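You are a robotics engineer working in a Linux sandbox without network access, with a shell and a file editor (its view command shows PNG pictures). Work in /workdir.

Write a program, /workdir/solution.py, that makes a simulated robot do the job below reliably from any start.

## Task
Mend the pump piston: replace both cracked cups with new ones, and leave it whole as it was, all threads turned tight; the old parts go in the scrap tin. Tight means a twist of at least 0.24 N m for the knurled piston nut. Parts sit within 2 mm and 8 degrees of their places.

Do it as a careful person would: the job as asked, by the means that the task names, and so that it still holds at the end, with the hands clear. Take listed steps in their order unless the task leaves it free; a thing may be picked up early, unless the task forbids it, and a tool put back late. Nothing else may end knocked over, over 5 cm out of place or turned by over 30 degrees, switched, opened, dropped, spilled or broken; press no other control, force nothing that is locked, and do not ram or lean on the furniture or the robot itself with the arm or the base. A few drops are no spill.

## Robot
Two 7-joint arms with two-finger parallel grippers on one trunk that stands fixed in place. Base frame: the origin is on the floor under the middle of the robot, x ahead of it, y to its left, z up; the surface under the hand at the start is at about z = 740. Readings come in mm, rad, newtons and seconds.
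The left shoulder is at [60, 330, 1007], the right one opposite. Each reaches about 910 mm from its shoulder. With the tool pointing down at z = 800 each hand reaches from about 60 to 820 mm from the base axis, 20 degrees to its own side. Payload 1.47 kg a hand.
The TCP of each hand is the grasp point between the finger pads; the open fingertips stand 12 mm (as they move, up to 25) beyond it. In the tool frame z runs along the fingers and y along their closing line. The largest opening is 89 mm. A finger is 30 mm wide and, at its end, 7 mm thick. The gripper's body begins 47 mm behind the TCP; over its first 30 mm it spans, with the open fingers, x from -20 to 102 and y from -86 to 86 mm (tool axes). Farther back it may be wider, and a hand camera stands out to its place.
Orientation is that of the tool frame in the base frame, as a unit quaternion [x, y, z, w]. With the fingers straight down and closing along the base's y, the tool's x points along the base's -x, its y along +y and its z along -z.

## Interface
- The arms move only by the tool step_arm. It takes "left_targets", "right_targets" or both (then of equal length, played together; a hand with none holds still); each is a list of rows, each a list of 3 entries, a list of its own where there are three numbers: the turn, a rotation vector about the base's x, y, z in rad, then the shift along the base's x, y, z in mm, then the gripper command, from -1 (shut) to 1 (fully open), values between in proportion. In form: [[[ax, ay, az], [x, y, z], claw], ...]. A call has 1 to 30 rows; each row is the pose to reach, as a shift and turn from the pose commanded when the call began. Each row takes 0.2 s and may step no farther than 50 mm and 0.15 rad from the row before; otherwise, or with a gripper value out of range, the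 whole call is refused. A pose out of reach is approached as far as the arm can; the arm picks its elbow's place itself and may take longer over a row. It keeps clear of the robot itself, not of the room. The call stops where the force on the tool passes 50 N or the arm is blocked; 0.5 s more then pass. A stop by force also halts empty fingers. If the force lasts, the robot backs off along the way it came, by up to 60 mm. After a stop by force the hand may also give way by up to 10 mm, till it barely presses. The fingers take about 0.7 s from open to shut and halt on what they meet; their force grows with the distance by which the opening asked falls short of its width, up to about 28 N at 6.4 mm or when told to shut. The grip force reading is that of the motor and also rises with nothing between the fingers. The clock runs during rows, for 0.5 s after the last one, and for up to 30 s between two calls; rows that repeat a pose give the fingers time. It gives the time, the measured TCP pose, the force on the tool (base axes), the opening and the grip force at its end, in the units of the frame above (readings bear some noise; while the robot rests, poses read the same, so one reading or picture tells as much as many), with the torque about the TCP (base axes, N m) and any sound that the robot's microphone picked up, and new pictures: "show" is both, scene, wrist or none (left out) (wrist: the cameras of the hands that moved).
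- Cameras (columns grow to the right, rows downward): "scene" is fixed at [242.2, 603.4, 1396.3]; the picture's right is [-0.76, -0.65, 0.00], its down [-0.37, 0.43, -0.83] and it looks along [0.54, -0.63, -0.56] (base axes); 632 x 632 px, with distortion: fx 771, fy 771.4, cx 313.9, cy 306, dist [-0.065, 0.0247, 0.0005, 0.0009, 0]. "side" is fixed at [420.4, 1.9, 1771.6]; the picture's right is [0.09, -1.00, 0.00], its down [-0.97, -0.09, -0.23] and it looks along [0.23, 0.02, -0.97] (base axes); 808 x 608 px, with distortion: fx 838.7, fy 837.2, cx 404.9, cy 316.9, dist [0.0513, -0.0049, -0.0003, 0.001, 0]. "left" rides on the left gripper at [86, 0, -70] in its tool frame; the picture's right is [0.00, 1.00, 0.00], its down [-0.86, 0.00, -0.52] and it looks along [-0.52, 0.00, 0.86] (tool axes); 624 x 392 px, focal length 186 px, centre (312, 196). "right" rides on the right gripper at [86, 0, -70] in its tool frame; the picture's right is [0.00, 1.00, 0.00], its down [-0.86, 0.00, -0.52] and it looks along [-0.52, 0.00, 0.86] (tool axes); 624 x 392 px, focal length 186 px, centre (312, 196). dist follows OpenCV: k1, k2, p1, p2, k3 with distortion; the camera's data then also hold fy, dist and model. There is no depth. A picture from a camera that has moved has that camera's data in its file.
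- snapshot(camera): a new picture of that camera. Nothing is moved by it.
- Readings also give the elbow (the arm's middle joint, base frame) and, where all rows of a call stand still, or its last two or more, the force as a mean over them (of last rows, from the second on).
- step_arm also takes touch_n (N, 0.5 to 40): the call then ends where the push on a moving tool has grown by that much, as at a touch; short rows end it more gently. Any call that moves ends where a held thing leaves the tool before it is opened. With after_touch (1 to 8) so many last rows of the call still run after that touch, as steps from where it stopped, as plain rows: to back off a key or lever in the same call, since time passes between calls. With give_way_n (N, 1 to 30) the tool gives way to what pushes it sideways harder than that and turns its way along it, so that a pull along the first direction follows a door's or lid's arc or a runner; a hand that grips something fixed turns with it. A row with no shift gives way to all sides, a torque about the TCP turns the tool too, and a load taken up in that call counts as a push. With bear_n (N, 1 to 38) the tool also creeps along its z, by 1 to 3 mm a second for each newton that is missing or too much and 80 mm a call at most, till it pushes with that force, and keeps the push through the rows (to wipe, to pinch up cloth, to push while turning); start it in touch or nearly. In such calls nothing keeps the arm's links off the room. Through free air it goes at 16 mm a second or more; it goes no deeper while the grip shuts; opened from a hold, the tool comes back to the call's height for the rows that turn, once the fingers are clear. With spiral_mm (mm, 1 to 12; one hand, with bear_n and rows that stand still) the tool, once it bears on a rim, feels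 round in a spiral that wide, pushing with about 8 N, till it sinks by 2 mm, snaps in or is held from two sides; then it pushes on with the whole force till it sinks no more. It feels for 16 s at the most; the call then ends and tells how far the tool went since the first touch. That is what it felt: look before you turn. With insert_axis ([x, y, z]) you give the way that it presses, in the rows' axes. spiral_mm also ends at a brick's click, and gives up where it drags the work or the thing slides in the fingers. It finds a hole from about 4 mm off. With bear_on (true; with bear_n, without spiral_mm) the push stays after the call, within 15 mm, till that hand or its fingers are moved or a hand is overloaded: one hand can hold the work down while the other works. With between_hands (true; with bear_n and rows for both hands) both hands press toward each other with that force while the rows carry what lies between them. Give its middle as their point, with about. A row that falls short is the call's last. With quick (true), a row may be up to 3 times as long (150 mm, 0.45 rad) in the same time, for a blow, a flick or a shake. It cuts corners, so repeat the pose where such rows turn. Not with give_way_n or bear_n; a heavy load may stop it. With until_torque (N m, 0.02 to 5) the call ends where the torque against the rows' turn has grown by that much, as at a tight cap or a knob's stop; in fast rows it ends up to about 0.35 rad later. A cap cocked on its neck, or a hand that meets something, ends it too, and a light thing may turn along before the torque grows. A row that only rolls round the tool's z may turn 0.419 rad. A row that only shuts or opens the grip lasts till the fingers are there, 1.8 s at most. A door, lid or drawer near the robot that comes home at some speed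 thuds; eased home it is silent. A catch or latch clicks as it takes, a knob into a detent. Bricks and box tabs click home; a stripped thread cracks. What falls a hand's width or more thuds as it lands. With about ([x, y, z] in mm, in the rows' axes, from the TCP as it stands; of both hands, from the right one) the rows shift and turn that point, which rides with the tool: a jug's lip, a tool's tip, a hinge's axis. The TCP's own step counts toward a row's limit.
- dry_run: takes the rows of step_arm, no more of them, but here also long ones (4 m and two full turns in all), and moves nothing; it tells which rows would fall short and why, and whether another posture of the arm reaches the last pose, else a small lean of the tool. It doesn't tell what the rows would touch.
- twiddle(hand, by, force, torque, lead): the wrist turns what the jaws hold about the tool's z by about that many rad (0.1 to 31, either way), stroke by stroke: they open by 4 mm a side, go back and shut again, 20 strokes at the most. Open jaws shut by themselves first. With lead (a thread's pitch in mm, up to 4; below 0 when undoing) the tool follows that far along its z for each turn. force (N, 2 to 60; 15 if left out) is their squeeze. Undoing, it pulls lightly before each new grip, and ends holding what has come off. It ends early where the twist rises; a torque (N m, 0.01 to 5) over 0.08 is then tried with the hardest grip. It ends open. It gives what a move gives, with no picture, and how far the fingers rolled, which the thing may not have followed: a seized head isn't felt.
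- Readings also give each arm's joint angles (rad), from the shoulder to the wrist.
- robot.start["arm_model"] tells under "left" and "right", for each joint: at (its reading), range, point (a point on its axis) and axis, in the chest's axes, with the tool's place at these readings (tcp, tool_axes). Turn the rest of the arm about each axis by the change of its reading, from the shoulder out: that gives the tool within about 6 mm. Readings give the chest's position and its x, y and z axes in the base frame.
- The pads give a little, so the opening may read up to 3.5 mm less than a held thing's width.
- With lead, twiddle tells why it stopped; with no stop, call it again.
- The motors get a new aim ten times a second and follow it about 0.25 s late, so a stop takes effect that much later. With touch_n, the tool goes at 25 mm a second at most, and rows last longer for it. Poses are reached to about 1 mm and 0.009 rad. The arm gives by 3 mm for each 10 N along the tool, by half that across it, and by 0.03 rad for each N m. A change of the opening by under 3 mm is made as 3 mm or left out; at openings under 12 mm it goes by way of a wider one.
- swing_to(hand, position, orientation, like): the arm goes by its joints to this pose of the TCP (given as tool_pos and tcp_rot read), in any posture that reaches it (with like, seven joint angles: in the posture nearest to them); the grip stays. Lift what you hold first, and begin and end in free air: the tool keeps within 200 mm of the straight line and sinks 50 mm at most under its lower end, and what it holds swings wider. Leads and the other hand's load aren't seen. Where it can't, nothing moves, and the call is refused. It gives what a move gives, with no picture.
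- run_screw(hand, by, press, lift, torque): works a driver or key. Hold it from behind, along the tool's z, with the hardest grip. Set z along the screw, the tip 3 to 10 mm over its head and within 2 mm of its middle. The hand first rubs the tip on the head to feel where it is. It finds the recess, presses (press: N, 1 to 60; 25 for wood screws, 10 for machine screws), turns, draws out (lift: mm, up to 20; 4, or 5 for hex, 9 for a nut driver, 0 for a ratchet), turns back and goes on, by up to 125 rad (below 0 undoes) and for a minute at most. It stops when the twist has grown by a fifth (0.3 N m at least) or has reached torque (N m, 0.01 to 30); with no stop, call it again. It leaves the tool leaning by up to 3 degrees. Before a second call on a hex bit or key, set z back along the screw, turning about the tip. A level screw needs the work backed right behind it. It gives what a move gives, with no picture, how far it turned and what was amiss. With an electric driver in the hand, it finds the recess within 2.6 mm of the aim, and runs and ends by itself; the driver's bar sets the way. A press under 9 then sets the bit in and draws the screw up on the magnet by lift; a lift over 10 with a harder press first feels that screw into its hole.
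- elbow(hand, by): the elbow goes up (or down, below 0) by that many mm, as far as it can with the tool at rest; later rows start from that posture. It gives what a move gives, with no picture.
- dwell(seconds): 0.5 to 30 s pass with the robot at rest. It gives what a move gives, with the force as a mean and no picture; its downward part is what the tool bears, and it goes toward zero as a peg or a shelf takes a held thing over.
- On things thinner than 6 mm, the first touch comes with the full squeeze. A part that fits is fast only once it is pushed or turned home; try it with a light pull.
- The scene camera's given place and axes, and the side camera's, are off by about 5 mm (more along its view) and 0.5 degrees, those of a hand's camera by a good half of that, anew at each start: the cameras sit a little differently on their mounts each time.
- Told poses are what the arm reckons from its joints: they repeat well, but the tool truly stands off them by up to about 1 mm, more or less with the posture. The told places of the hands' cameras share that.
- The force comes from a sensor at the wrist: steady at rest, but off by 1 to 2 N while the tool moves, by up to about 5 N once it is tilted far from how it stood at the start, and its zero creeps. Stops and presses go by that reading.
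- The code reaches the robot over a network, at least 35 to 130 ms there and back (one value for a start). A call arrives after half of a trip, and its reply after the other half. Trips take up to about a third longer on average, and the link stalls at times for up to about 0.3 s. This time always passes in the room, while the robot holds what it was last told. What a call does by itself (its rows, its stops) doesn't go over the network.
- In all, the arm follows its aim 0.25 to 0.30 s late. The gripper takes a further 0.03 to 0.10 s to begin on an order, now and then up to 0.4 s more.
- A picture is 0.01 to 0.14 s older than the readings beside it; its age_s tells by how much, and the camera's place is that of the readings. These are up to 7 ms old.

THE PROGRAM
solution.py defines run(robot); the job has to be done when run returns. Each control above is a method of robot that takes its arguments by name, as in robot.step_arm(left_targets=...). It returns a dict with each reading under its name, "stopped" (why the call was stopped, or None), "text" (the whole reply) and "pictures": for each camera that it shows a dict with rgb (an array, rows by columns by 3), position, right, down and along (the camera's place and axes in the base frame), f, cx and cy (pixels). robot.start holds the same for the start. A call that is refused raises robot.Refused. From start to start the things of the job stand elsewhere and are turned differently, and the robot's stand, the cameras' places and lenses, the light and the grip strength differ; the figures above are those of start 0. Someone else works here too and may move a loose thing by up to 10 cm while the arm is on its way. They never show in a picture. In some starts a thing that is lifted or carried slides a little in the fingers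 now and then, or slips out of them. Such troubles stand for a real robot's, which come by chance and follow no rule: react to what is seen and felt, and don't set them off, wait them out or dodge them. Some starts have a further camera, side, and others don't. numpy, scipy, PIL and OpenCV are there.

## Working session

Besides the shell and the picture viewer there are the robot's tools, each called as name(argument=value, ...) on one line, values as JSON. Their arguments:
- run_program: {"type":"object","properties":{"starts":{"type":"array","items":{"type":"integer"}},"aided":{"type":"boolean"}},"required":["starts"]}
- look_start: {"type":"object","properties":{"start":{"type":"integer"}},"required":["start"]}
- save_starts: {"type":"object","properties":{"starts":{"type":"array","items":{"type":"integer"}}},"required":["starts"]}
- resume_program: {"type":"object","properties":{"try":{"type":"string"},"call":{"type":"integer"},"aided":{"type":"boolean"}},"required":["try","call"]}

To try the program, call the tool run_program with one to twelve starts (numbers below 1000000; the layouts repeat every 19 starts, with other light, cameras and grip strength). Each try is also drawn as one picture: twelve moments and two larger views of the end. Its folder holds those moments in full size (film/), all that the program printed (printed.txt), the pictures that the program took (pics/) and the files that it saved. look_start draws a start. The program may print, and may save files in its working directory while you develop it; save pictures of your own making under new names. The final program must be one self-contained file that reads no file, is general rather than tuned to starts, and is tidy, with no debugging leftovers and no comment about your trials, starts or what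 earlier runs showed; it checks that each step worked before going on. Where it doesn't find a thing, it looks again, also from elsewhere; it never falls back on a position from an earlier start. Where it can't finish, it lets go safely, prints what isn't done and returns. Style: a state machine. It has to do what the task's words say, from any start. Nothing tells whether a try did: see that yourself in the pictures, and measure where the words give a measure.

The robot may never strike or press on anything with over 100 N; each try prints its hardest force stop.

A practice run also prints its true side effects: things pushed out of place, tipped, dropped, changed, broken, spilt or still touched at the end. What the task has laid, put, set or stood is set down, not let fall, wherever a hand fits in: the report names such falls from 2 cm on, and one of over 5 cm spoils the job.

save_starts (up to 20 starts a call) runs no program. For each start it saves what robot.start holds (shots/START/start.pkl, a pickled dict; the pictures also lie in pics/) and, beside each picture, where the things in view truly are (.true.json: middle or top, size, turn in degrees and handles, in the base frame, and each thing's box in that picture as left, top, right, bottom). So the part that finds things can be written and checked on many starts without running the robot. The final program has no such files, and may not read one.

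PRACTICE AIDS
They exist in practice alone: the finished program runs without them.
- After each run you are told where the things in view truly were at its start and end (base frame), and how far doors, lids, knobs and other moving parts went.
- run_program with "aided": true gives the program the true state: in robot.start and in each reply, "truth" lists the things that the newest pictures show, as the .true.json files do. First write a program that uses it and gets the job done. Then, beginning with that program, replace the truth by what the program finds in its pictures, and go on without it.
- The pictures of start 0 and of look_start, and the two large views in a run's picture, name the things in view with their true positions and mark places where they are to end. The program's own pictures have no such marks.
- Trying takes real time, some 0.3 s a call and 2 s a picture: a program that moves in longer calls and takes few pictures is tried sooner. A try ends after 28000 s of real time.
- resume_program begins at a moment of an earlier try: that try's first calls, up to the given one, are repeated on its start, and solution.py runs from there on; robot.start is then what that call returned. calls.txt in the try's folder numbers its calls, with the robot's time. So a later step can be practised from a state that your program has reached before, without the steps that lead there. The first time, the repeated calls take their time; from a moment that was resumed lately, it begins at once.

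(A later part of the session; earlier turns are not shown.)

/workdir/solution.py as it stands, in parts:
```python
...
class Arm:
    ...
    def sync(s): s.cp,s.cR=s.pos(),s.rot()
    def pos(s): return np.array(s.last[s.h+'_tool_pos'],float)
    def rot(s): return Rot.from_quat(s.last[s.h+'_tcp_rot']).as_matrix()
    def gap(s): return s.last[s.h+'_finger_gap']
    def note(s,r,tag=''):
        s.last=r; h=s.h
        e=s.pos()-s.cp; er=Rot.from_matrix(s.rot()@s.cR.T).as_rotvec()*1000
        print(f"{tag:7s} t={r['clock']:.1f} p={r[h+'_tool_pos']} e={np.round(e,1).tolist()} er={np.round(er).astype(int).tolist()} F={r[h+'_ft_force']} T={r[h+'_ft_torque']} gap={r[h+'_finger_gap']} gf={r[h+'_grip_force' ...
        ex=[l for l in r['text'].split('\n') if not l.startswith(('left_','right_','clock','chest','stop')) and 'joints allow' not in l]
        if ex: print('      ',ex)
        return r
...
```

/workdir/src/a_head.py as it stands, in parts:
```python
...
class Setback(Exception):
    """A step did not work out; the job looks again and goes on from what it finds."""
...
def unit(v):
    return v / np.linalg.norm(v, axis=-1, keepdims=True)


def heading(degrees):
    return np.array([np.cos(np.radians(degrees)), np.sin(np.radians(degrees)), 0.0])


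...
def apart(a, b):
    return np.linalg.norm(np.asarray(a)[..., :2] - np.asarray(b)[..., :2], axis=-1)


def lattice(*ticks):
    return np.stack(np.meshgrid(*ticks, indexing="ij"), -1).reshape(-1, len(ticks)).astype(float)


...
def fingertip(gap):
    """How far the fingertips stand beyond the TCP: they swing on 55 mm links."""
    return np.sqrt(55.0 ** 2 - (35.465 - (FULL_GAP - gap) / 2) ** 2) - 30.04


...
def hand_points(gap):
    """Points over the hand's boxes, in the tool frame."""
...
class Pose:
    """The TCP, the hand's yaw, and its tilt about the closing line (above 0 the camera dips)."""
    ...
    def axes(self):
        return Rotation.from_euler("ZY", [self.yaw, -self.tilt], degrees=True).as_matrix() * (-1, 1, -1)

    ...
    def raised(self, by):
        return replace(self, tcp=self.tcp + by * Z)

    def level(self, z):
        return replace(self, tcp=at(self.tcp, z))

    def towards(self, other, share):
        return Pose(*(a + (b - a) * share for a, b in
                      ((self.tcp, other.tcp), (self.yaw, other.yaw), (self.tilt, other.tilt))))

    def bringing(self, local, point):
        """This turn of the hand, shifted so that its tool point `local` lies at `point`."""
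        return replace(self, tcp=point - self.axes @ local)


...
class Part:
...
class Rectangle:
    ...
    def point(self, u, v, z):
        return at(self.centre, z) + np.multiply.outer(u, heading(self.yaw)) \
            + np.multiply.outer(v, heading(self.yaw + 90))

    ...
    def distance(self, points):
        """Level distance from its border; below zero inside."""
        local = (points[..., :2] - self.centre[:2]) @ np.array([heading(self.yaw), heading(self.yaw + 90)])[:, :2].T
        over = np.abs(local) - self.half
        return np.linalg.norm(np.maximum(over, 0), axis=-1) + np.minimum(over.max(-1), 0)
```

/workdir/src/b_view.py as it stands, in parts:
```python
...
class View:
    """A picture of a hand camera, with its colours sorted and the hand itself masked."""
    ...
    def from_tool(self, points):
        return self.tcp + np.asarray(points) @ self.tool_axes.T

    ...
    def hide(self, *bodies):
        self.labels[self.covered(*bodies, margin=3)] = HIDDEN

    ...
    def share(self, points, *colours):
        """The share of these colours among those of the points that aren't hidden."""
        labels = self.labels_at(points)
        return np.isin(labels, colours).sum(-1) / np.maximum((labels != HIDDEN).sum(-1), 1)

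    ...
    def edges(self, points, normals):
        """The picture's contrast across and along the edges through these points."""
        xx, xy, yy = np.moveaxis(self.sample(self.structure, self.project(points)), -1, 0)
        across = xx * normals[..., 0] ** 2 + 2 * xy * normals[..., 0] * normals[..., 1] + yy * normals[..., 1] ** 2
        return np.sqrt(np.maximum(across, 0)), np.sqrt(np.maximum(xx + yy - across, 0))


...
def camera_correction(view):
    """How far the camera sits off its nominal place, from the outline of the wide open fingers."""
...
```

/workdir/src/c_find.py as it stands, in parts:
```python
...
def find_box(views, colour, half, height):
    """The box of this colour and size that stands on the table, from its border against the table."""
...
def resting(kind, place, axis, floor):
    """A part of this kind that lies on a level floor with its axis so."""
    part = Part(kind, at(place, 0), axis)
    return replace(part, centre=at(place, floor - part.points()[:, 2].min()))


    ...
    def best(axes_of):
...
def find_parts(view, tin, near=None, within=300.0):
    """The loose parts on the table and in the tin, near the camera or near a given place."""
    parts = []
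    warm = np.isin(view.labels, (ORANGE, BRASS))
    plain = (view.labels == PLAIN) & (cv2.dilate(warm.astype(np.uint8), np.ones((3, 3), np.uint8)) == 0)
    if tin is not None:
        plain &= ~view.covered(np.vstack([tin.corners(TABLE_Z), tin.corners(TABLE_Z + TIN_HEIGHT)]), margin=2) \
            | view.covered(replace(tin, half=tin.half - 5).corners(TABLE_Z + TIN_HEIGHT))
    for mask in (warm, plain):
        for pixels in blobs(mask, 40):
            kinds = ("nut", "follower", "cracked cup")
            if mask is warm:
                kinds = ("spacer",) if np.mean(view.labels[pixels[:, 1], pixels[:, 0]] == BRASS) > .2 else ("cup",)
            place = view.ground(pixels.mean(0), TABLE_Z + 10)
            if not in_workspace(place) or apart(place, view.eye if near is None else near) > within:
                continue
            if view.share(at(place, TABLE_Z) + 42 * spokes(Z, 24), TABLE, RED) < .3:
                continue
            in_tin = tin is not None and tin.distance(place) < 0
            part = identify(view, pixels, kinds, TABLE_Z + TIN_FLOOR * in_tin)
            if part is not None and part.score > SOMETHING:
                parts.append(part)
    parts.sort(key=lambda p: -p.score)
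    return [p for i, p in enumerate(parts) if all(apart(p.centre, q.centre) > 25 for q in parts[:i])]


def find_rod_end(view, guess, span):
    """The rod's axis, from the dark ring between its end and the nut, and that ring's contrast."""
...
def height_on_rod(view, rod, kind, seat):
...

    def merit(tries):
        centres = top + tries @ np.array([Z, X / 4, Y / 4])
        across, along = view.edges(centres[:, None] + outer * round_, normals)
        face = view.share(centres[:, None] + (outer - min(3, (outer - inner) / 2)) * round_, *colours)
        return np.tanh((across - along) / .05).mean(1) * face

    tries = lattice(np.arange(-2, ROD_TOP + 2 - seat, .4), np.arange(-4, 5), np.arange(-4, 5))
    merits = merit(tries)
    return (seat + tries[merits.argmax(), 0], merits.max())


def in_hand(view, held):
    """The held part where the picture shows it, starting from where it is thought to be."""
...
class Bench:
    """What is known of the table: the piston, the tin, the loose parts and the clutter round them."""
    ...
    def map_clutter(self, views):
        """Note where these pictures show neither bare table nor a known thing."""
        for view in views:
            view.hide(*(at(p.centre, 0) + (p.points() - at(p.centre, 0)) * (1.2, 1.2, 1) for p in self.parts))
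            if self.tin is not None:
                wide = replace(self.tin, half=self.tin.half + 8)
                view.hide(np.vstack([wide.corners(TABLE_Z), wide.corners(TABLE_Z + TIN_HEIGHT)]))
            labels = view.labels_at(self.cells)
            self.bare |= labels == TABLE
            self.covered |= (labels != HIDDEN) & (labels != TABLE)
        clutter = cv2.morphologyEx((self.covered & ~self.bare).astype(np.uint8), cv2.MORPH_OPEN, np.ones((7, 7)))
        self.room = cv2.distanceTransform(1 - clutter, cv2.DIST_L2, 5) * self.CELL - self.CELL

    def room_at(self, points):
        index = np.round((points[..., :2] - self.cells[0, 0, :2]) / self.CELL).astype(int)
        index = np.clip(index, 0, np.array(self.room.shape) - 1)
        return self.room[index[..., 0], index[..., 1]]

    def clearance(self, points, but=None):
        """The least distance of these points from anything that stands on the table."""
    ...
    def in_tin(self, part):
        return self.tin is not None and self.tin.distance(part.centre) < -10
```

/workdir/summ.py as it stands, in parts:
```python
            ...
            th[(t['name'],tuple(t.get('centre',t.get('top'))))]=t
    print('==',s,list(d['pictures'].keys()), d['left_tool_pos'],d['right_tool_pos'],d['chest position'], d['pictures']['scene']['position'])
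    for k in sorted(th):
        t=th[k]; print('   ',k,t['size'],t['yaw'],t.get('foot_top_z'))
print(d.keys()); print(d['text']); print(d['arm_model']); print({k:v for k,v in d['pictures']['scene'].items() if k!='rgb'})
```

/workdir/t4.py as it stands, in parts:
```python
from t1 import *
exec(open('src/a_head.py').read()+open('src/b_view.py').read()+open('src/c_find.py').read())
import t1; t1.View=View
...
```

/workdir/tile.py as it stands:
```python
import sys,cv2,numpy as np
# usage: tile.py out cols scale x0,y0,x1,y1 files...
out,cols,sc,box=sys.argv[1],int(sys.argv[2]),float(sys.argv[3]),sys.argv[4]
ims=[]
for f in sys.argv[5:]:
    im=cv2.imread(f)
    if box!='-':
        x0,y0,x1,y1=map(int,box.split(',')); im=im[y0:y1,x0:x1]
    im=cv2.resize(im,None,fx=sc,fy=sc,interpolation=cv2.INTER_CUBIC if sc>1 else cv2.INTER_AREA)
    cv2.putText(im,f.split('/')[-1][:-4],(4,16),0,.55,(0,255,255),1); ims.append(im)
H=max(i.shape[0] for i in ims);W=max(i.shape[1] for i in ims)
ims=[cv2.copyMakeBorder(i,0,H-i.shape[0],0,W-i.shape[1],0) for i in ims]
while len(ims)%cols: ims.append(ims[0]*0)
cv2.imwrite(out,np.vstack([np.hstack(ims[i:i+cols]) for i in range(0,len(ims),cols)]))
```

```bash
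cd /workdir; python - <<'E'
s=open('src/c_find.py').read()
s=s.replace('''    def merit(tries):
        centres = top + tries @ np.array([Z, X / 4, Y / 4])
        across, along = view.edges(centres[:, None] + outer * round_, normals)
        face = view.share(centres[:, None] + (outer - min(3, (outer - inner) / 2)) * round_, *colours)
        return np.tanh((across - along) / .05).mean(1) * face

    tries = lattice(np.arange(-2, ROD_TOP + 2 - seat, .4), np.arange(-4, 5), np.arange(-4, 5))
    merits = merit(tries)
    return (seat + tries[merits.argmax(), 0], merits.max())
''','''    tries = lattice(np.arange(-2, ROD_TOP + 2 - seat, .4), np.arange(-1, 1.1, .25))
    centres = (top + tries @ np.array([Z, view.tool_axes[:, 1]]))[:, None]
    across, along = view.edges(centres + outer * round_, normals)
    face = view.share(centres + (outer - min(3, (outer - inner) / 2)) * round_, *colours)
    merits = np.tanh((across - along) / .08).mean(1) * face
    return seat + tries[merits.argmax(), 0], merits.max()
''')
open('src/c_find.py','w').write(s)
E
cat > src/d_arm.py <<'E'

# ---------------------------------------------------------------- moving

class Arm:
    """One arm. It keeps track of the pose last commanded, since rows are given from that."""

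    def __init__(self, robot, name):
        self.robot, self.name = robot, name
        self.side = 1 if name == "left" else -1
        start = robot.start
        self.shoulder = start["chest position"] + np.array(start["arm_model"][name]["point"][1]) @ start["chest axes"]
        self.correction = np.zeros(3)
        self.opening = FULL_GAP
        self.held = None        # the part between the fingers, in the tool frame
        self.reading = start
        self.adopt_measured()

    def read(self, what):
        return np.array(self.reading[f"{self.name}_{what}"], float)

    @property
    def gap(self):
        return float(self.read("finger_gap"))

    def adopt_measured(self):
        self.aim, self.aim_axes = self.read("tool_pos"), Rotation.from_quat(self.read("tcp_rot")).as_matrix()
        (_, closing, along), height = self.aim_axes.T, self.aim_axes[2]
        yaw = np.degrees(np.arctan2(-closing[0], closing[1]))
        by_wrist = self.bearing(self.aim) + self.side * (180 + np.degrees(self.read("joint angles")[6]))
        yaw += 360 * np.round((by_wrist - yaw) / 360)
        self.pose = Pose(self.aim, yaw, np.degrees(np.arctan2(along @ heading(yaw), -height[2])))

    def bearing(self, place):
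        return np.degrees(np.arctan2(place[1] - self.shoulder[1], place[0] - self.shoulder[0]))

    def over(self, place, z, roll, tilt=0.0):
        return Pose(at(place, z), self.bearing(place) + self.side * roll, tilt)

    def stretch(self, pose):
        """The distance from shoulder to wrist in this pose."""
        along = pose.axes[:, 2]
        to_shoulder = self.shoulder - (pose.tcp - 247 * along)
        return np.hypot(np.linalg.norm(np.cross(to_shoulder, along)) - 76, to_shoulder @ along)

    def reaches(self, pose):
        return all(200 < self.stretch(p) < ARM_SPAN for p in (pose, pose.level(SAFE_Z)))

    def forearm(self, pose):
        """Points under the outer part of the forearm, as if the arm were straight."""
        wrist = pose.tcp - 247 * pose.axes[:, 2]
        inward = unit(self.shoulder - wrist)
        sideways = np.cross(Z, inward)
        return wrist + lattice((40, 80, 120, 170, 220), (-35, 0, 35)) @ [inward, sideways] - 65 * Z

    def call(self, rows, **options):
        claw = float(np.clip(2 * self.opening / FULL_GAP - 1, -1, 1))
        rows = [[[float(a) for a in turn], [float(d) for d in shift], claw] for turn, shift in rows]
        self.reading = self.robot.step_arm(**{f"{self.name}_targets": rows}, **options)
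        return self.reading["stopped"]

    def play(self, rows, end, **options):
        """Run rows that end at the pose `end`; tell why they were stopped, if they were."""
        stopped = self.call(rows, **options)
        if stopped or "bear_n" in options:
            self.adopt_measured()
            return stopped
        turn, shift = rows[-1]
        self.pose, self.aim = end, self.aim + shift
        self.aim_axes = Rotation.from_rotvec(turn).as_matrix() @ self.aim_axes
        return None

    def move(self, goal, step=40.0, rest=0, **options):
        """Go straight to a pose. Without a stop asked for in the options, any stop is a setback."""
        start = self.pose
        count = int(np.ceil(max(np.linalg.norm(goal.tcp - start.tcp) / step,
                                (abs(goal.yaw - start.yaw) + abs(goal.tilt - start.tilt)) / 7.5, .1)))
        path = [start.towards(goal, k / count) for k in range(1, count + 1)] + [goal] * rest
        for first in range(0, len(path), 22):
            poses = path[first:first + 22]
            rows = [(Rotation.from_matrix(p.axes @ self.aim_axes.T).as_rotvec(), p.tcp - self.aim) for p in poses]
            stopped = self.play(rows, poses[-1], **options)
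            if stopped:
                if self.held is not None and not self.still_holds():
                    raise Setback(f"the {self.held.kind} slipped out of the {self.name} hand")
                if options:
                    return stopped
                raise Setback(f"the {self.name} arm was stopped: {stopped}")
        off = self.read("tool_pos") - self.aim
        if not options and np.linalg.norm(off) > 5:
            self.adopt_measured()
            raise Setback(f"the {self.name} arm fell short of its goal")
        return None

    def travel(self, goal, rest=0):
        """Go up, across and down to a pose. A tilted hand is turned only where there is reach to spare."""
        def drawn_in(pose):
            excess = max(0.0, apart(pose.tcp, self.shoulder) - 660) if pose.tilt else 0.0
            return replace(pose, tcp=pose.tcp - excess * heading(self.bearing(pose.tcp)))

        up, over = (pose.level(max(pose.tcp[2], SAFE_Z)) for pose in (self.pose, goal))
        way = [up, over]
        if abs(up.yaw - over.yaw) + abs(up.tilt - over.tilt) > 12:
            way = [up, drawn_in(up), drawn_in(over), over]
        for pose in way:
            if not same(pose, self.pose) and not same(pose, goal):
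                self.move(pose)
        self.move(goal, rest=rest)

    def roll(self, degrees, rise=0.0, step=22.0, **options):
        """Turn the upright hand about its own axis, anticlockwise from above, rising on the way."""
        count = int(np.ceil(abs(degrees) / step))
        rows = [(Z * np.radians(degrees) * k / count, Z * rise * k / count) for k in range(1, count + 1)]
        return self.play(rows, replace(self.pose.raised(rise), yaw=self.pose.yaw + degrees), **options)

    def set_opening(self, opening):
        self.opening = opening
        for _ in range(2):
            if not self.play([(0 * Z, 0 * Z)], self.pose):
                return

    def grip(self, part):
        """Shut on a part, and tell whether the opening is then that part's width."""
        self.set_opening(part.shape.squeeze)
        self.held = Part(part.kind, self.pose.local(part.centre) * (1, 0, 1), part.axis @ self.pose.axes)
        if not self.still_holds():
            self.held = None
        return self.held is not None

    def still_holds(self):
        shape = self.held.shape
        if shape.squeeze:
            return shape.squeeze + 1.5 < self.gap < shape.width + 1
        return abs(self.gap - shape.width) < 1.9

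    def release(self, room=14.0):
        width = self.gap if self.held is None else self.held.shape.width
        self.held = None
        self.set_opening(min(width + room, FULL_GAP))

    def load(self, pose):
        """The held part as it lies with the hand in this pose."""
        return Part(self.held.kind, pose.points(self.held.centre), pose.axes @ self.held.axis)

    def look(self):
        picture = self.robot.snapshot(camera=self.name)["pictures"][self.name]
        return View(picture, self.correction, self.gap)

    def go_home(self):
        self.travel(self.over(self.shoulder + 250 * X, TABLE_Z + 260, ROLL[0]))


def same(a, b):
    return np.linalg.norm(a.tcp - b.tcp) < 2 and abs(a.yaw - b.yaw) + abs(a.tilt - b.tilt) < 1


def grip_point(shape, tilt):
    """Where in the tool frame the middle of an upright part lies when it is gripped with this tilt."""
    sin, cos = np.sin(np.radians(tilt)), np.cos(np.radians(tilt))
    low_corner = np.array([15 * np.sign(tilt), 0, fingertip(shape.width)])
    x = 10 * sin
    rise = shape.height / 2 - shape.hold
    return np.array([x, 0, low_corner[2] - (rise - (low_corner[0] - x) * sin) / cos])


def plan_hand(arm, bench, part, tilt, gap, local=None, but=None):
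    """The best pose for this arm to hold a part where it lies, as (cost, pose); None if there is none."""
    local = grip_point(part.shape, tilt) if local is None else local
    hand = hand_points(gap)
    options = []
    for roll in np.arange(ROLL[0], ROLL[1] + 1, 10):
        pose = arm.over(part.centre, 0, roll, tilt).bringing(local, part.centre)
        if arm.reaches(pose):
            room = bench.clearance(np.vstack([pose.points(hand), arm.forearm(pose)]), but)
            if room > 4:
                options.append((60 / min(room, 30) + abs(tilt) / 5 + roll / 400, pose))
    return min(options, key=lambda option: option[0], default=None)

E
cat > src/e_job.py <<'E'

# ---------------------------------------------------------------- the job

TILTS = (0, 10, -10, 15, -15, 20, -20, 25, -25, 30, -30, 35, -35)
OLD_STACK = ["cracked cup", "spacer", "cracked cup", "follower", "nut"]
NEW_STACK = [kind for kind, _ in STACK] + ["nut"]
SEATS = [seat for _, seat in STACK] + [NUT_SEAT]


class Job:
    """The state machine. Each state is a method that returns the next state, or None at the end."""
    SETBACKS = 25

    def __init__(self, robot):
        self.robot = robot
        self.arms = [Arm(robot, "left"), Arm(robot, "right")]
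        self.fitter = self.arms[0]      # the arm that works at the piston
        self.active = None              # the one arm that is away from its home pose
        self.bench = Bench()
        self.stack = list(OLD_STACK)    # what is on the rod, from below
        self.in_doubt = None            # a part that may or may not be on the rod
        self.owed = 0                   # cracked cups that are off the rod but not in the tin
        self.rod_known = self.tight = self.done = False

    def run(self):
        state, setbacks = self.survey, 0
        while state is not None:
            try:
                state = state()
            except (Setback, self.robot.Refused) as trouble:
                setbacks += 1
                print(f"Setback in {state.__name__}: {trouble}")
                if setbacks <= self.SETBACKS:
                    state = self.recover
                else:
                    state = self.give_up if setbacks == self.SETBACKS + 1 else None
        print("The piston is mended." if self.done else f"Not done: {self.what_is_left()}.")

    def what_is_left(self):
        left = [f"the rod carries {', '.join(self.stack) or 'nothing'}"] * (self.stack != NEW_STACK)
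        left += ["the nut is not tight"] * (not self.tight)
        left += [f"{self.owed} cracked cup(s) lie outside the tin"] * (self.owed > 0)
        return "; ".join(left) or "the last check was not passed"

    # ---- states

    def survey(self):
        """Calibrate both hand cameras, and map the table."""
        views = []
        for arm in self.arms:
            arm.set_opening(FULL_GAP)
            arm.go_home()
        for arm in self.arms:
            for pose in self.lookouts(arm)[:2]:
                self.use(arm).travel(pose, rest=1)
                if not arm.correction.any():
                    correction, contrast = camera_correction(arm.look())
                    if contrast < 10:
                        raise Setback(f"the {arm.name} camera does not show its fingers")
                    arm.correction = correction
                views.append(arm.look())
        fixture = find_box(views, BLUE, FIXTURE_HALF, 8)
        for arm, pose in itertools.takewhile(lambda _: fixture is None, self.tour(skip=2)):
            self.use(arm).travel(pose)
            views.append(arm.look())
            fixture = find_box(views, BLUE, FIXTURE_HALF, 8)
        if fixture is None:
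            raise Setback("the piston is not to be seen")
        self.bench.fixture, self.bench.rod = fixture, at(fixture.centre, 0)
        for view in views:
            self.bench.update(view, within=500)
        self.bench.tin = find_box(views, RED, TIN_HALF, TIN_HEIGHT) or self.bench.tin
        self.bench.map_clutter(views)
        self.fitter = min(self.arms, key=lambda arm: apart(arm.shoulder, fixture.centre))
        return self.find_rod

    def find_rod(self):
        """Look at the rod's end from four sides: the mean is its axis, the spread the camera's error."""
        arm, bench = self.use(self.fitter), self.bench
        arm.travel(self.at_rod(SAFE_Z), rest=1)
        view = arm.look()
        guess, contrast = find_rod_end(view, bench.rod, 12)
        bench.update(view)
        bench.map_clutter([view])
        places, views = [], []
        for roll in ROLL[0] + 90 * np.arange(4):
            if contrast < .12:
                raise Setback("the rod's end is not to be seen")
            arm.move(arm.over(guess, TABLE_Z + ROD_TOP + 22, roll), rest=2)
            views.append(arm.look())
            place, contrast = find_rod_end(views[-1], guess, 3)
            places.append(place)
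        bench.rod = np.mean(places, 0)
        errors = np.array([(place - bench.rod) @ view.tool_axes for place, view in zip(places, views)])
        if np.abs(errors - errors.mean(0)).max() > 1.2:
            raise Setback("the views of the rod disagree")
        arm.correction = arm.correction - errors.mean(0)
        for view in views:
            bench.update(view)
        bench.map_clutter(views)
        self.rod_known = True
        return self.choose

    def choose(self):
        if self.owed:
            return self.scrap
        if "cracked cup" in self.stack:
            return self.unscrew if self.stack[-1] == "nut" else self.strip
        if self.stack != NEW_STACK:
            return self.fetch
        return self.inspect if self.tight else self.screw_on

    def unscrew(self):
        """Undo the nut stroke by stroke until a light pull lifts it."""
        arm = self.use(self.fitter)
        height = self.look_at_rod()
        if height is None:
            raise Setback("the nut is not to be seen on the rod")
        self.tight = False
        for _ in range(14):
            self.take_nut(height, undo=True)
            rise = PITCH * (ROLL[1] - ROLL[0]) / 360
            if arm.roll(ROLL[1] - ROLL[0], rise):
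                raise Setback("the nut does not turn")
            height = min(height + rise, ROD_TOP - 4.5)
            before = arm.read("ft_force")[2]
            self.in_doubt = self.stack.pop()
            arm.move(arm.pose.raised(2.5), step=1.25, rest=2)
            if before - arm.read("ft_force")[2] < 2.5:
                return self.lift_off
            self.stack.append(self.in_doubt)
            self.in_doubt = None
            arm.move(arm.pose.raised(-2.5))
            arm.release()
        raise Setback("the nut does not come off")

    def strip(self):
        """Grip the rod's topmost part."""
        arm, kind = self.use(self.fitter), self.stack[-1]
        height = self.look_at_rod()
        part = self.on_rod(kind, SEATS[len(self.stack) - 1] if height is None else height)
        arm.set_opening(part.shape.width + 16)
        pose = self.at_rod(0).bringing(grip_point(part.shape, 0), part.centre)
        arm.move(pose.raised(12))
        if arm.move(pose, step=4, rest=1, touch_n=8):
            raise Setback(f"the fingers met something beside the {kind}")
        self.in_doubt = self.stack.pop()
        if not arm.grip(part):
            raise Setback(f"the {kind} is not between the fingers")
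        return self.lift_off

    def lift_off(self):
        """Draw the held part off the rod."""
        arm = self.fitter
        clear = TABLE_Z + ROD_TOP + 6 - arm.load(arm.pose).points()[:, 2].min()
        if arm.move(arm.pose.raised(max(clear, 0)), step=5, touch_n=14):
            raise Setback(f"the {arm.held.kind} sticks on the rod")
        arm.move(arm.pose.level(SAFE_Z), rest=1)
        self.check_hold(arm)
        self.in_doubt = None
        if arm.held.kind == "cracked cup":
            self.owed += 1
            return self.put_in_tin
        return self.park

    def park(self):
        """Set the held part down on a free spot that the arm which needs it next can reach."""
        arm = self.active
        taker = self.fitter
        if arm.held.kind == "cracked cup":
            taker = min(self.arms, key=lambda a: apart(a.shoulder, self.find_tin().centre))
        for _ in range(4):
            pose = self.plan_parking(arm, taker)
            arm.travel(pose.level(SAFE_Z), rest=1)
            self.check_hold(arm)
            if self.is_free(arm, pose):
                self.set_down(arm, pose, TABLE_Z)
                return self.choose
        raise Setback("there is no free spot on the table")

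    def scrap(self):
        """Pick a cracked cup off the table, with a grip that also serves at the tin."""
        tin = self.find_tin()
        part = self.find("cracked cup")
        for tilt, arm in itertools.product(TILTS, sorted(self.arms, key=lambda a: apart(a.shoulder, tin.centre))):
            plan = plan_hand(arm, self.bench, part, tilt, part.shape.width + 16, but=part)
            if plan and self.plan_tin(arm, tilt, grip_point(part.shape, tilt)):
                return self.put_in_tin if self.pick(arm, part, plan[1]) else self.scrap
        return self.park if self.pick_anyhow(part) else self.scrap

    def put_in_tin(self):
        """Set the held cracked cup down in the tin, or on the table if this grip does not reach it."""
        arm = self.active
        for _ in range(4):
            if self.bench.tin is None:
                self.find_tin(arm)
            pose = self.plan_tin(arm, arm.pose.tilt, arm.held.centre)
            if pose is None:
                break
            planned = self.bench.tin
            arm.travel(pose.level(SAFE_Z), rest=1)
            self.check_hold(arm)
            if self.bench.tin is planned:
                break
            if self.bench.tin is not None and apart(planned.centre, self.bench.tin.centre) < 12:
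                pose = self.plan_tin(arm, arm.pose.tilt, arm.held.centre, near=pose)
                if pose is None:
                    break
                arm.move(pose.level(SAFE_Z))
                self.set_down(arm, pose, TABLE_Z + TIN_FLOOR)
                self.owed -= 1
                return self.choose
        return self.park

    def fetch(self):
        """Get the next part into the fitter's upright hand; from afar it comes by way of the table."""
        part = self.find(NEW_STACK[len(self.stack)])
        plan = plan_hand(self.fitter, self.bench, part, 0, part.shape.width + 16, but=part)
        if plan:
            return self.fit if self.pick(self.fitter, part, plan[1]) else self.fetch
        return self.park if self.pick_anyhow(part) else self.fetch

    def fit(self):
        """Lower the held part over the rod, down to its seat; the nut, down to the start of its thread."""
        arm, kind = self.fitter, self.fitter.held.kind
        seat = SEATS[len(self.stack)]
        arm.travel(self.at_rod(SAFE_Z), rest=1)
        self.check_hold(arm)

        def with_underside_at(height):
            return self.at_rod(0).bringing(arm.held.centre, self.on_rod(kind, height).centre)

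        def underside():
            return arm.load(arm.pose).centre[2] - arm.held.shape.height / 2 - TABLE_Z

        goal = ROD_TOP - 4.5 if kind == "nut" else seat
        self.in_doubt = kind
        arm.move(with_underside_at(ROD_TOP + 5), rest=1)
        for force in (4, 8, 12):
            arm.move(with_underside_at(goal - 4), step=3 if kind != "nut" else 1.5, touch_n=force)
            if underside() < goal + 2:
                break
            arm.play([(0 * Z, 0 * Z)] * 3, arm.pose, bear_n=force + 2, spiral_mm=3)
        if underside() > goal + 2:
            raise Setback(f"the {kind} does not go down on the rod")
        self.stack.append(kind)
        self.in_doubt = None
        arm.release()
        if kind != "nut":
            height = self.look_at_rod()
            if height != seat:
                self.in_doubt = self.stack.pop()
                raise Setback(f"the {kind} is not on its seat")
        return self.choose

    def screw_on(self):
        """Run the nut down its thread stroke by stroke, and tighten it."""
        arm = self.use(self.fitter)
        height = self.look_at_rod()
        if height is None:
            self.in_doubt = self.stack.pop()
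            raise Setback("the nut is not to be seen on the rod")
        height = min(height, ROD_TOP - 4.5)
        for _ in range(12):
            stroke = min(ROLL[1] - ROLL[0], (height - NUT_SEAT - 1) / PITCH * 360)
            if stroke < 45:
                break
            self.take_nut(height, undo=False)
            stopped = arm.roll(-stroke, -PITCH * stroke / 360, until_torque=.25)
            arm.release()
            if stopped:
                break
            height -= PITCH * stroke / 360
        return self.tighten

    def tighten(self):
        arm = self.fitter
        arm.move(self.at_rod(arm.pose.tcp[2], 180))
        arm.reading = self.robot.twiddle(hand=arm.name, by=2 * np.pi * 1.5, force=14, torque=TIGHT, lead=PITCH)
        arm.adopt_measured()
        arm.opening = arm.gap
        rose = "torque" in (arm.reading["stopped"] or "")
        height = self.look_at_rod()
        if not rose:
            raise Setback("the nut has not come to a stop")
        if height != NUT_SEAT:
            print("Setback in tighten: the nut is jammed above its seat")
            return self.unscrew
        self.tight = True
        return self.choose

    def inspect(self):
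        """Count the cracked cups in the tin, and take the hands away."""
        self.done = True
        self.use(None)
        return None

    def recover(self):
        """Let go of anything that is stuck or lost, back off, and find out what is on the rod."""
        arm = self.active
        if arm is not None:
            arm.adopt_measured()
            on_rod = self.bench.rod is not None and apart(arm.pose.tcp, self.bench.rod) < 15 \
                and arm.pose.tcp[2] < SAFE_Z - 15
            if arm.held is not None and arm.still_holds() and not on_rod:
                return self.park
            arm.held = None
            arm.set_opening(max(arm.opening, arm.gap + 10, 66) if arm.gap < 75 else FULL_GAP)
            arm.move(arm.pose.level(max(SAFE_Z, arm.pose.tcp[2])), step=20)
        if not self.rod_known:
            return self.survey
        if self.in_doubt:
            self.stack.append(self.in_doubt)
            if self.look_at_rod() is None:
                self.owed += self.stack.pop() == "cracked cup"
            self.in_doubt = None
        return self.choose

    def give_up(self):
        self.use(None)
        return None

    # ---- steps that the states share

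    def use(self, arm):
        """Make this the working arm, after sending the other one home."""
        if self.active is not None and self.active is not arm:
            self.active.go_home()
        self.active = arm
        return arm

    def at_rod(self, z, roll=ROLL[0] + 10):
        return self.fitter.over(self.bench.rod, z, roll)

    def on_rod(self, kind, height):
        return Part(kind, at(self.bench.rod, TABLE_Z + height + SHAPES[kind].height / 2), Z)

    def look_at_rod(self):
        """The height of the part that should be topmost on the rod: its seat, higher up, or None."""
        arm = self.use(self.fitter)
        pose = self.at_rod(TABLE_Z + ROD_TOP + 36)
        if apart(arm.pose.tcp, pose.tcp) < 5:
            arm.move(arm.pose.level(pose.tcp[2]))
            arm.move(pose, rest=1)
        else:
            arm.travel(pose, rest=1)
        if arm.gap < 60:
            arm.set_opening(66)
        view = arm.look()
        seat = SEATS[len(self.stack) - 1]
        height, merit = height_on_rod(view, self.bench.rod, self.stack[-1], seat)
        self.bench.update(view)
        if merit < .6:
            return None
        return seat if height < seat + 3.5 else height

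    def take_nut(self, height, undo):
        """Wind the open hand back to the start of a stroke, and grip the nut."""
        arm = self.fitter
        nut = self.on_rod("nut", height)
        roll = ROLL[0] if undo == (arm.side > 0) else ROLL[1]
        pose = self.at_rod(0, roll).bringing(grip_point(nut.shape, 0), nut.centre)
        if abs(pose.yaw - arm.pose.yaw) > 20:
            arm.roll(pose.yaw - arm.pose.yaw)
        arm.move(pose, step=15, rest=1)
        if not arm.grip(nut):
            raise Setback("the nut is not between the fingers")

    @staticmethod
    def lookouts(arm):
        """Poses that show this arm's side of the table: near, far, and from further viewpoints."""
        spots = [(330, 200, 190, 30, 0), (540, 150, 280, 30, 25), (560, 330, 240, 30, 10), (640, 170, 220, 180, 0),
                 (480, -40, 240, 30, 10), (420, 330, 240, 110, 0), (420, 100, 240, 180, 0), (600, 60, 220, 100, 0)]
        return [arm.over((x, arm.side * y), TABLE_Z + z, roll, tilt) for x, y, z, roll, tilt in spots]

    def tour(self, skip=0, only=None):
        arms = [only] if only else sorted(self.arms, key=lambda arm: arm is not self.active)
        return [(arm, pose) for arm in arms for pose in self.lookouts(arm)[skip:]]

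    def look_round(self, wanted, what, only=None):
        """Go from lookout to lookout until wanted() gives something."""
        for arm, pose in self.tour(only=only):
            if wanted() is not None:
                break
            self.use(arm).travel(pose, rest=1)
            self.observe(arm, within=450)
        if wanted() is None:
            raise Setback(f"the {what} is not to be seen")
        return wanted()

    def find_tin(self, only=None):
        return self.look_round(lambda: self.bench.tin, "scrap tin", only)

    def find(self, kind):
        def nearest():
            parts = [p for p in self.bench.parts
                     if p.kind == kind and not (kind == "cracked cup" and self.bench.in_tin(p))]
            return min(parts, key=lambda p: (p.score < SURE, apart(p.centre, self.fitter.shoulder)), default=None)

        return self.look_round(nearest, kind)

    def observe(self, arm, view=None, **where):
        view = view or arm.look()
        if arm.held is not None:
            view.hide(view.from_tool(arm.held.points()))
        self.bench.update(view, **where)
        return view

    def check_hold(self, arm):
        """See that the part is still in the hand, and take in the rest of that picture."""
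        view = arm.look()
        expected = Part(arm.held.kind, view.from_tool(arm.held.centre), view.tool_axes @ arm.held.axis)
        seen = in_hand(view, expected)
        TRACE("hold", arm, view, expected, seen)
        if not arm.still_holds():
            raise Setback(f"the {arm.held.kind} is no longer in the {arm.name} hand")
        self.observe(arm, view)

    def pick(self, arm, part, pose):
        """Take a part off the table and lift it. False if a closer look calls for another plan."""
        def there(tolerance):
            same_kind = [p for p in self.bench.parts if p.kind == part.kind and p.axis @ part.axis > .9]
            return next((p for p in same_kind if apart(p.centre, part.centre) < tolerance), None)

        local = pose.local(part.centre)
        self.use(arm).travel(pose.level(SAFE_Z), rest=1)
        arm.set_opening(part.shape.width + 16)
        for rise, tolerance in ((34, 12), (None, 5)):
            self.observe(arm)
            part = there(tolerance)
            if part is None:
                return False
            pose = pose.bringing(local, part.centre)
            if self.bench.clearance(pose.points(hand_points(arm.opening)), part) < 2:
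                return False
            if rise:
                arm.move(pose.raised(rise), rest=2)
        TRACE("pick", arm, part)
        if arm.move(pose, step=5, rest=1, touch_n=6):
            raise Setback(f"the fingers met something beside the {part.kind}")
        if not arm.grip(part):
            raise Setback(f"the {part.kind} is not between the fingers")
        self.bench.parts = [p for p in self.bench.parts if p is not part]
        self.check_hold(arm)
        arm.move(pose.raised(30), step=15)
        return True

    def pick_anyhow(self, part):
        """Take a part with whichever arm and tilt suit its place best."""
        plans = [(plan_hand(arm, self.bench, part, tilt, part.shape.width + 16, but=part), arm)
                 for arm in self.arms for tilt in TILTS]
        plans = [(plan, arm) for plan, arm in plans if plan]
        if not plans:
            self.bench.parts = [p for p in self.bench.parts if p is not part]
            raise Setback(f"no hand gets at the {part.kind}")
        (_, pose), arm = min(plans, key=lambda item: item[0][0])
        return self.pick(arm, part, pose)

    def plan_parking(self, arm, taker):
        bench, load = self.bench, arm.load(arm.pose)
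        spots = lattice(np.arange(340, 600, 20), np.arange(-320, 321, 20), [TABLE_Z + load.shape.height / 2])
        room = [bench.fixture.distance(spots) - 10, bench.room_at(spots) - 40, apart(spots, bench.rod) - 70]
        room += [apart(spots, p.centre) - p.shape.radius for p in bench.parts]
        room += [bench.tin.distance(spots)] if bench.tin is not None else []
        cost = apart(spots, bench.rod) + apart(spots, taker.shoulder) / 4 + 8 * np.maximum(75 - np.min(room, 0), 0)
        for spot in spots[np.argsort(cost)[:40]]:
            part = Part(load.kind, spot, Z)
            plan = plan_hand(arm, bench, part, arm.pose.tilt, load.shape.width + 14, arm.held.centre)
            if plan and plan_hand(taker, bench, part, 0, load.shape.width + 16):
                return plan[1]
        raise Setback("there is no free spot on the table")

    def plan_tin(self, arm, tilt, local, near=None):
        """The best pose for setting a cracked cup down in the tin, or None."""
        bench, shape, options = self.bench, SHAPES["cracked cup"], []
        for u, v in lattice((-38, 38, -28, 28, 0), (0, -12, 12)):
            cup = Part("cracked cup", bench.tin.point(u, v, TABLE_Z + TIN_FLOOR + shape.height / 2), Z)
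            if near is not None and apart(cup.centre, near.points(local)) > 20 or bench.clearance(cup.points()) < 4:
                continue
            plan = plan_hand(arm, bench, cup, tilt, shape.width + 8, local)
            if plan:
                options.append((plan[0] - abs(u) / 8, plan[1]))
        return min(options, key=lambda option: option[0], default=(0, None))[1]

    def is_free(self, arm, pose):
        points = np.vstack([pose.points(hand_points(arm.held.shape.width + 14)), arm.load(pose).points()])
        return self.bench.clearance(points) > 4

    def set_down(self, arm, pose, floor):
        """Lower the held part until it touches, let go, and see that it lies there."""
        pose = pose.raised(floor - arm.load(pose).points()[:, 2].min())
        arm.move(pose.raised(40 if floor > TABLE_Z else 32))
        for force in (3, 5):
            arm.move(pose.raised(-5), step=3, touch_n=force)
            if arm.pose.tcp[2] < pose.tcp[2] + 4:
                break
        else:
            arm.move(pose.raised(40))
            raise Setback(f"something lies under the {arm.held.kind}")
        load = arm.load(arm.pose)
        arm.release(8 if floor > TABLE_Z else 14)
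        arm.move(arm.pose.raised(38), step=15, rest=1)
        self.bench.parts.append(replace(resting(load.kind, load.centre, Z, floor), score=SOMETHING))
        self.observe(arm)


def run(robot):
    Job(robot).run()
E
cat > src/z_debug.py <<'E'


# ================================================================ development harness
import pickle, time, traceback, io, contextlib
LOG=open('log.txt','w'); VIEWS=[]; STATE={'truth':[],'n':0,'clock':0}
def log(*a): print(*a,file=LOG,flush=True)
def rr(v,n=1): return np.round(np.asarray(v,float),n).tolist()
def true_near(c):
    T=[t for t in STATE['truth'] if 'centre' in t]
    if not T: return ''
    t=min(T,key=lambda t:np.linalg.norm(np.array(t['centre'])-c)); return f"TRUE {t['name']} {t['centre']} tilt {t['tilt']} z {t['foot_top_z']}"
def TRACE(what,arm,*a):
    if what=='hold':
        view,e,s=a; log(f"  HOLD {e.kind} exp {rr(e.centre)} d_tool {rr((s.centre-e.centre)@view.tool_axes,2)} lean {np.degrees(np.arccos(min(1,s.axis@e.axis))):.0f} score {s.score:.2f}",true_near(e.centre))
    if what=='pick': log(f"  PICK {a[0].kind} {rr(a[0].centre)} {a[0].score:.2f}",true_near(a[0].centre))
class Proxy:
    def __init__(s,r): s.r=r; s.start=r.start; s.Refused=r.Refused
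    def __getattr__(s,name):
        def f(**k):
            try: r=getattr(s.r,name)(**k)
            except s.Refused as e: log('REFUSED',name,e); STATE['n']+=1; raise
            STATE['n']+=1
            if r.get('pictures') and 'truth' in r: STATE['truth']=r['truth']
            h='left' if 'left_targets' in k else 'right' if 'right_targets' in k else k.get('hand')
            if h and h+'_tool_pos' in r:
                STATE['clock']=r['clock']; rows=k.get(h+'_targets',[[[0]*3,[0]*3,0]])
                ex=[l for l in r['text'].split('\n') if not l.startswith(('left_','right_','clock','chest','stop')) and 'joints allow' not in l]
                log(f"{STATE['n']:4d} t={r['clock']:.1f} {h[0]} {name[:4]} n{len(rows)} d={rr(rows[-1][1])} w={np.linalg.norm(rows[-1][0]):.2f} p={r[h+'_tool_pos']} F={r[h+'_ft_force']} Tz={r[h+'_ft_torque'][2]} g={r[h+'_finger_gap']}/{r[h+'_grip_force']} j7={r[h+'_joint angles'][6]:.2f} el={r[h+'_elbow'][2]:.0f}",{a:b for a,b in k.items() if 'targets' not in a} or '',(r['stopped'] or '')[:150],ex or '')
                if any('heard' in l for l in ex): print('  call',STATE['n'],ex)
            return r
        return f
_look=Arm.look
def look(s):
    v=_look(s); VIEWS.append(dict(n=STATE['n'],hand=s.name,corr=s.correction,gap=s.gap,truth=STATE['truth'],held=None if s.held is None else (s.held.kind,s.held.centre,s.held.axis),state=STATE.get('state')))
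    log(f"{STATE['n']:4d} look {s.name}"); return v
Arm.look=look
_update=Bench.update
def update(s,view,*a,**k):
    t=time.process_time(); r=_update(s,view,*a,**k)
    log('  BENCH',None if s.tin is None else (rr(s.tin.centre),round(float(s.tin.yaw%180)),r),[(p.kind,*rr(p.centre[:2]),rr(p.axis[2],0),round(float(p.score),2)) for p in s.parts],f'{time.process_time()-t:.1f}s'); return r
Bench.update=update
_hor=height_on_rod
def height_on_rod(view,rod,kind,seat):
    r=_hor(view,rod,kind,seat); log('  ROD',kind,seat,r,true_near(at(rod,TABLE_Z+seat+SHAPES[kind].height/2))); return r
def _wrap(name):
    f=getattr(Job,name)
    def g(s):
        STATE['state']=name; log('==',name,s.stack,'owed',s.owed,'doubt',s.in_doubt)
        try: return f(s)
        except Setback as e: log('!! SETBACK',e); print(f"[call {STATE['n']}]",end=' '); raise
    g.__name__=name; setattr(Job,name,g)
for _n in 'survey find_rod unscrew strip lift_off park scrap put_in_tin fetch fit screw_on tighten inspect recover give_up turn_over'.split():
    if hasattr(Job,_n): _wrap(_n)
def run(robot):
    job=Job(Proxy(robot))
    try:
        job.run()
        if 'EXTRA' in globals(): EXTRA(job)
    except Exception: log(traceback.format_exc()); print(traceback.format_exc()[-700:])
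    print('fitter',job.fitter.name,'rod',None if job.bench.rod is None else rr(job.bench.rod[:2]),'calls',STATE['n'],'looks',len(VIEWS),'clock',STATE['clock'])
    pickle.dump(dict(views=VIEWS,rod=job.bench.rod,room=job.bench.room,fixture=None if job.bench.fixture is None else (job.bench.fixture.centre,job.bench.fixture.yaw)),open('views.pkl','wb'))
E
cat > mk.sh <<'E'
#!/bin/bash
# mk.sh [final | extra.py]
cd /workdir
if [ "$1" = final ]; then cat src/[a-e]_*.py | grep -v '^ *TRACE(' > solution.py; else cat src/[a-e]_*.py src/z_debug.py $1 > solution.py; fi
python -c "import solution" && wc -l solution.py
E
chmod +x mk.sh; ./mk.sh
```

```text
1340 solution.py
```

run_program(starts=[1], aided=true)

```text
start 1: the program ran to its end; ended at 1944 s after 1197 calls; force stops 0; side effects: none; picture: runs/008_start1/film.png
truly, at the start (base frame, mm): new cup middle [704.0, 320.0, 747.0], turned -51.0 degrees; piston spacer middle [650.0, -10.0, 830.0], turned -90.0 degrees; new cup middle [753.0, 186.0, 747.0], turned 132.0 degrees; piston follower middle [650.0, -10.0, 857.0], turned -90.0 degrees; knurled piston nut middle [650.0, -10.0, 876.0], turned -90.0 degrees; cracked cup middle [650.0, -10.0, 822.0], turned -90.0 degrees; cracked cup middle [650.0, -10.0, 849.0], turned -90.0 degrees; scrap top [730.0, -240.0, 744.0], turned -90.0 degrees
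truly, at the end (base frame, mm): new cup middle [704.0, 320.0, 747.0], turned -51.0 degrees; piston spacer middle [650.0, -10.0, 830.0], turned -90.0 degrees; new cup middle [753.0, 186.0, 747.0], turned 132.0 degrees; piston follower middle [650.0, -10.0, 857.0], turned -90.0 degrees; knurled piston nut middle [650.0, -10.0, 876.0], turned -90.0 degrees; cracked cup middle [650.0, -10.0, 822.0], turned -90.0 degrees; cracked cup middle [650.0, -10.0, 849.0], turned -90.0 degrees; scrap top [730.0, -240.0, 744.0], turned -90.0 degrees
[call 46] Setback in survey: the piston is not to be seen
[call 92] Setback in survey: the piston is not to be seen
[call 138] Setback in survey: the piston is not to be seen
[call 184] Setback in survey: the piston is not to be seen
[call 230] Setback in survey: the piston is not to be seen
[call 276] Setback in survey: the piston is not to be seen
[call 322] Setback in survey: the piston is not to be seen
[call 368] Setback in survey: the piston is not to be seen
[call 414] Setback in survey: the piston is not to be seen
[call 460] Setback in survey: the piston is not to be seen
[call 506] Setback in survey: the piston is not to be seen
[call 552] Setback in survey: the piston is not to be seen
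[call 598] Setback in survey: the piston is not to be seen
[call 644] Setback in survey: the piston is not to be seen
[call 690] Setback in survey: the piston is not to be seen
[call 736] Setback in survey: the piston is not to be seen
[call 782] Setback in survey: the piston is not to be seen
[call 828] Setback in survey: the piston is not to be seen
[call 874] Setback in survey: the piston is not to be seen
[call 920] Setback in survey: the piston is not to be seen
[call 966] Setback in survey: the piston is not to be seen
[call 1012] Setback in survey: the piston is not to be seen
[call 1058] Setback in survey: the piston is not to be seen
[call 1104] Setback in survey: the piston is not to be seen
[call 1150] Setback in survey: the piston is not to be seen
[call 1196] Setback in survey: the piston is not to be seen
Not done: the rod carries cracked cup, spacer, cracked cup, follower, nut; the nut is not tight.
fitter left rod None calls 1197 looks 418 clock 1943.5
```

```bash
cd /workdir; wc -l src/*; head -30 runs/008_start1/log.txt | cut -c1-200; ls runs/008_start1/pics | grep png | head -24 | tr '\n' ' '; python tile.py /tmp/a.png 3 1 - $(ls runs/008_start1/pics/*.png | sed -n 5,16p)
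```

```text
  232 src/a_head.py
  147 src/b_view.py
  215 src/c_find.py
  177 src/d_arm.py
  508 src/e_job.py
   61 src/z_debug.py
 1340 total
== survey ['cracked cup', 'spacer', 'cracked cup', 'follower', 'nut'] owed 0 doubt None
   1 t=0.8 l step n1 d=[0.0, 0.0, 0.0] w=0.00 p=[407.4, 219.6, 1072.3] F=[0.1, 0.1, 0.0] Tz=0.0 g=88.8/0.0 j7=-2.37 el=1259   
   2 t=2.6 l step n5 d=[-97.3, 110.3, -72.3] w=0.52 p=[310.1, 330.2, 1000.0] F=[0.2, -0.1, 0.4] Tz=0.0 g=88.8/0.0 j7=-1.98 el=1177   
   3 t=3.4 r step n1 d=[0.0, 0.0, 0.0] w=0.00 p=[371.5, -124.8, 1137.2] F=[0.3, 0.0, 0.1] Tz=0.0 g=88.8/0.1 j7=-2.44 el=1299   
   4 t=5.4 r step n7 d=[-61.3, -205.3, -137.2] w=0.52 p=[309.5, -330.3, 999.1] F=[0.1, -0.4, 0.0] Tz=0.0 g=88.8/0.0 j7=-2.23 el=1220   
   5 t=6.9 l step n4 d=[20.0, -130.0, -64.0] w=0.45 p=[329.3, 199.6, 935.4] F=[0.0, -0.1, 0.2] Tz=0.0 g=88.8/0.1 j7=-2.10 el=1236   
   6 t=7.9 l step n2 d=[0.0, 0.0, -6.0] w=0.00 p=[330.1, 199.9, 929.9] F=[0.2, 0.0, 0.3] Tz=0.0 g=88.8/0.0 j7=-2.10 el=1236   
   7 look left
   8 look left
   9 t=9.2 l step n1 d=[0.0, 0.0, 6.0] w=0.00 p=[329.9, 199.4, 936.6] F=[0.1, 0.1, 0.1] Tz=0.0 g=88.8/0.1 j7=-2.10 el=1235   
  10 t=11.2 l step n7 d=[210.0, -50.0, 84.0] w=0.45 p=[540.5, 149.9, 1020.7] F=[0.7, -0.6, 0.2] Tz=0.05 g=88.8/0.0 j7=-2.12 el=1297   
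  11 look left
  12 t=13.6 l step n8 d=[-230.0, 180.0, -20.0] w=0.56 p=[309.8, 330.2, 999.7] F=[0.1, 0.1, -0.2] Tz=0.01 g=88.8/0.1 j7=-1.96 el=1173   
  13 t=15.0 r step n4 d=[19.8, 130.0, -64.0] w=0.45 p=[329.4, -200.0, 935.0] F=[0.3, 0.1, 0.1] Tz=0.0 g=88.8/0.1 j7=-2.37 el=1272   
  14 t=16.0 r step n2 d=[0.0, 0.0, -6.0] w=0.00 p=[329.5, -200.1, 929.4] F=[0.3, 0.0, 0.1] Tz=0.0 g=88.8/0.0 j7=-2.37 el=1273   
  15 look right
  16 look right
  17 t=17.2 r step n1 d=[0.0, 0.0, 6.0] w=0.00 p=[329.8, -200.4, 936.4] F=[0.4, 0.3, 0.4] Tz=-0.01 g=88.8/0.0 j7=-2.37 el=1272   
  18 t=19.2 r step n7 d=[210.0, 50.0, 84.0] w=0.45 p=[540.2, -150.2, 1019.7] F=[0.5, -0.1, -0.2] Tz=0.0 g=88.8/0.1 j7=-2.27 el=1304   
  19 look right
  20 t=21.1 r step n5 d=[20.0, -180.0, -40.0] w=0.44 p=[560.4, -330.9, 980.1] F=[0.3, 0.2, -0.1] Tz=-0.01 g=88.8/0.2 j7=-2.52 el=1301   
  21 look right
  22 t=26.0 r step n20 d=[80.0, 160.0, -20.0] w=2.35 p=[639.7, -170.3, 959.8] F=[-0.2, -0.2, 0.4] Tz=0.0 g=88.8/0.1 j7=-0.27 el=1228   
  23 look right
  24 t=31.4 r step n22 d=[-140.8, 184.8, 17.6] w=2.70 p=[499.4, 14.8, 977.9] F=[0.2, 0.1, 0.1] Tz=0.0 g=88.8/0.1 j7=-2.28 el=1281   
  25 t=32.7 r step n3 d=[-19.2, 25.2, 2.4] w=0.37 p=[479.9, 39.3, 979.5] F=[0.1, -0.2, 0.2] Tz=0.0 g=88.8/0.1 j7=-2.59 el=1285   
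  26 look right
  27 t=37.3 r step n18 d=[-60.0, -370.0, 0.0] w=2.12 p=[419.8, -330.1, 980.1] F=[0.1, 0.2, 0.4] Tz=0.0 g=88.8/0.0 j7=-1.00 el=1290   
  28 look right
  29 t=40.2 r step n6 d=[0.0, 230.0, 0.0] w=0.65 p=[419.6, -100.6, 980.0] F=[0.7, 0.0, 0.3] Tz=0.0 g=88.8/0.0 j7=0.02 el=1304   
000_left.png 000_right.png 000_scene.png 000_side.png 008_left.png 009_left.png 013_left.png 017_right.png 018_right.png 022_right.png 024_right.png 027_right.png 031_right.png 034_right.png 036_right.png 039_right.png 043_left.png 046_left.png 050_left.png 053_left.png 055_left.png 058_left.png 068_left.png 072_left.png 
```

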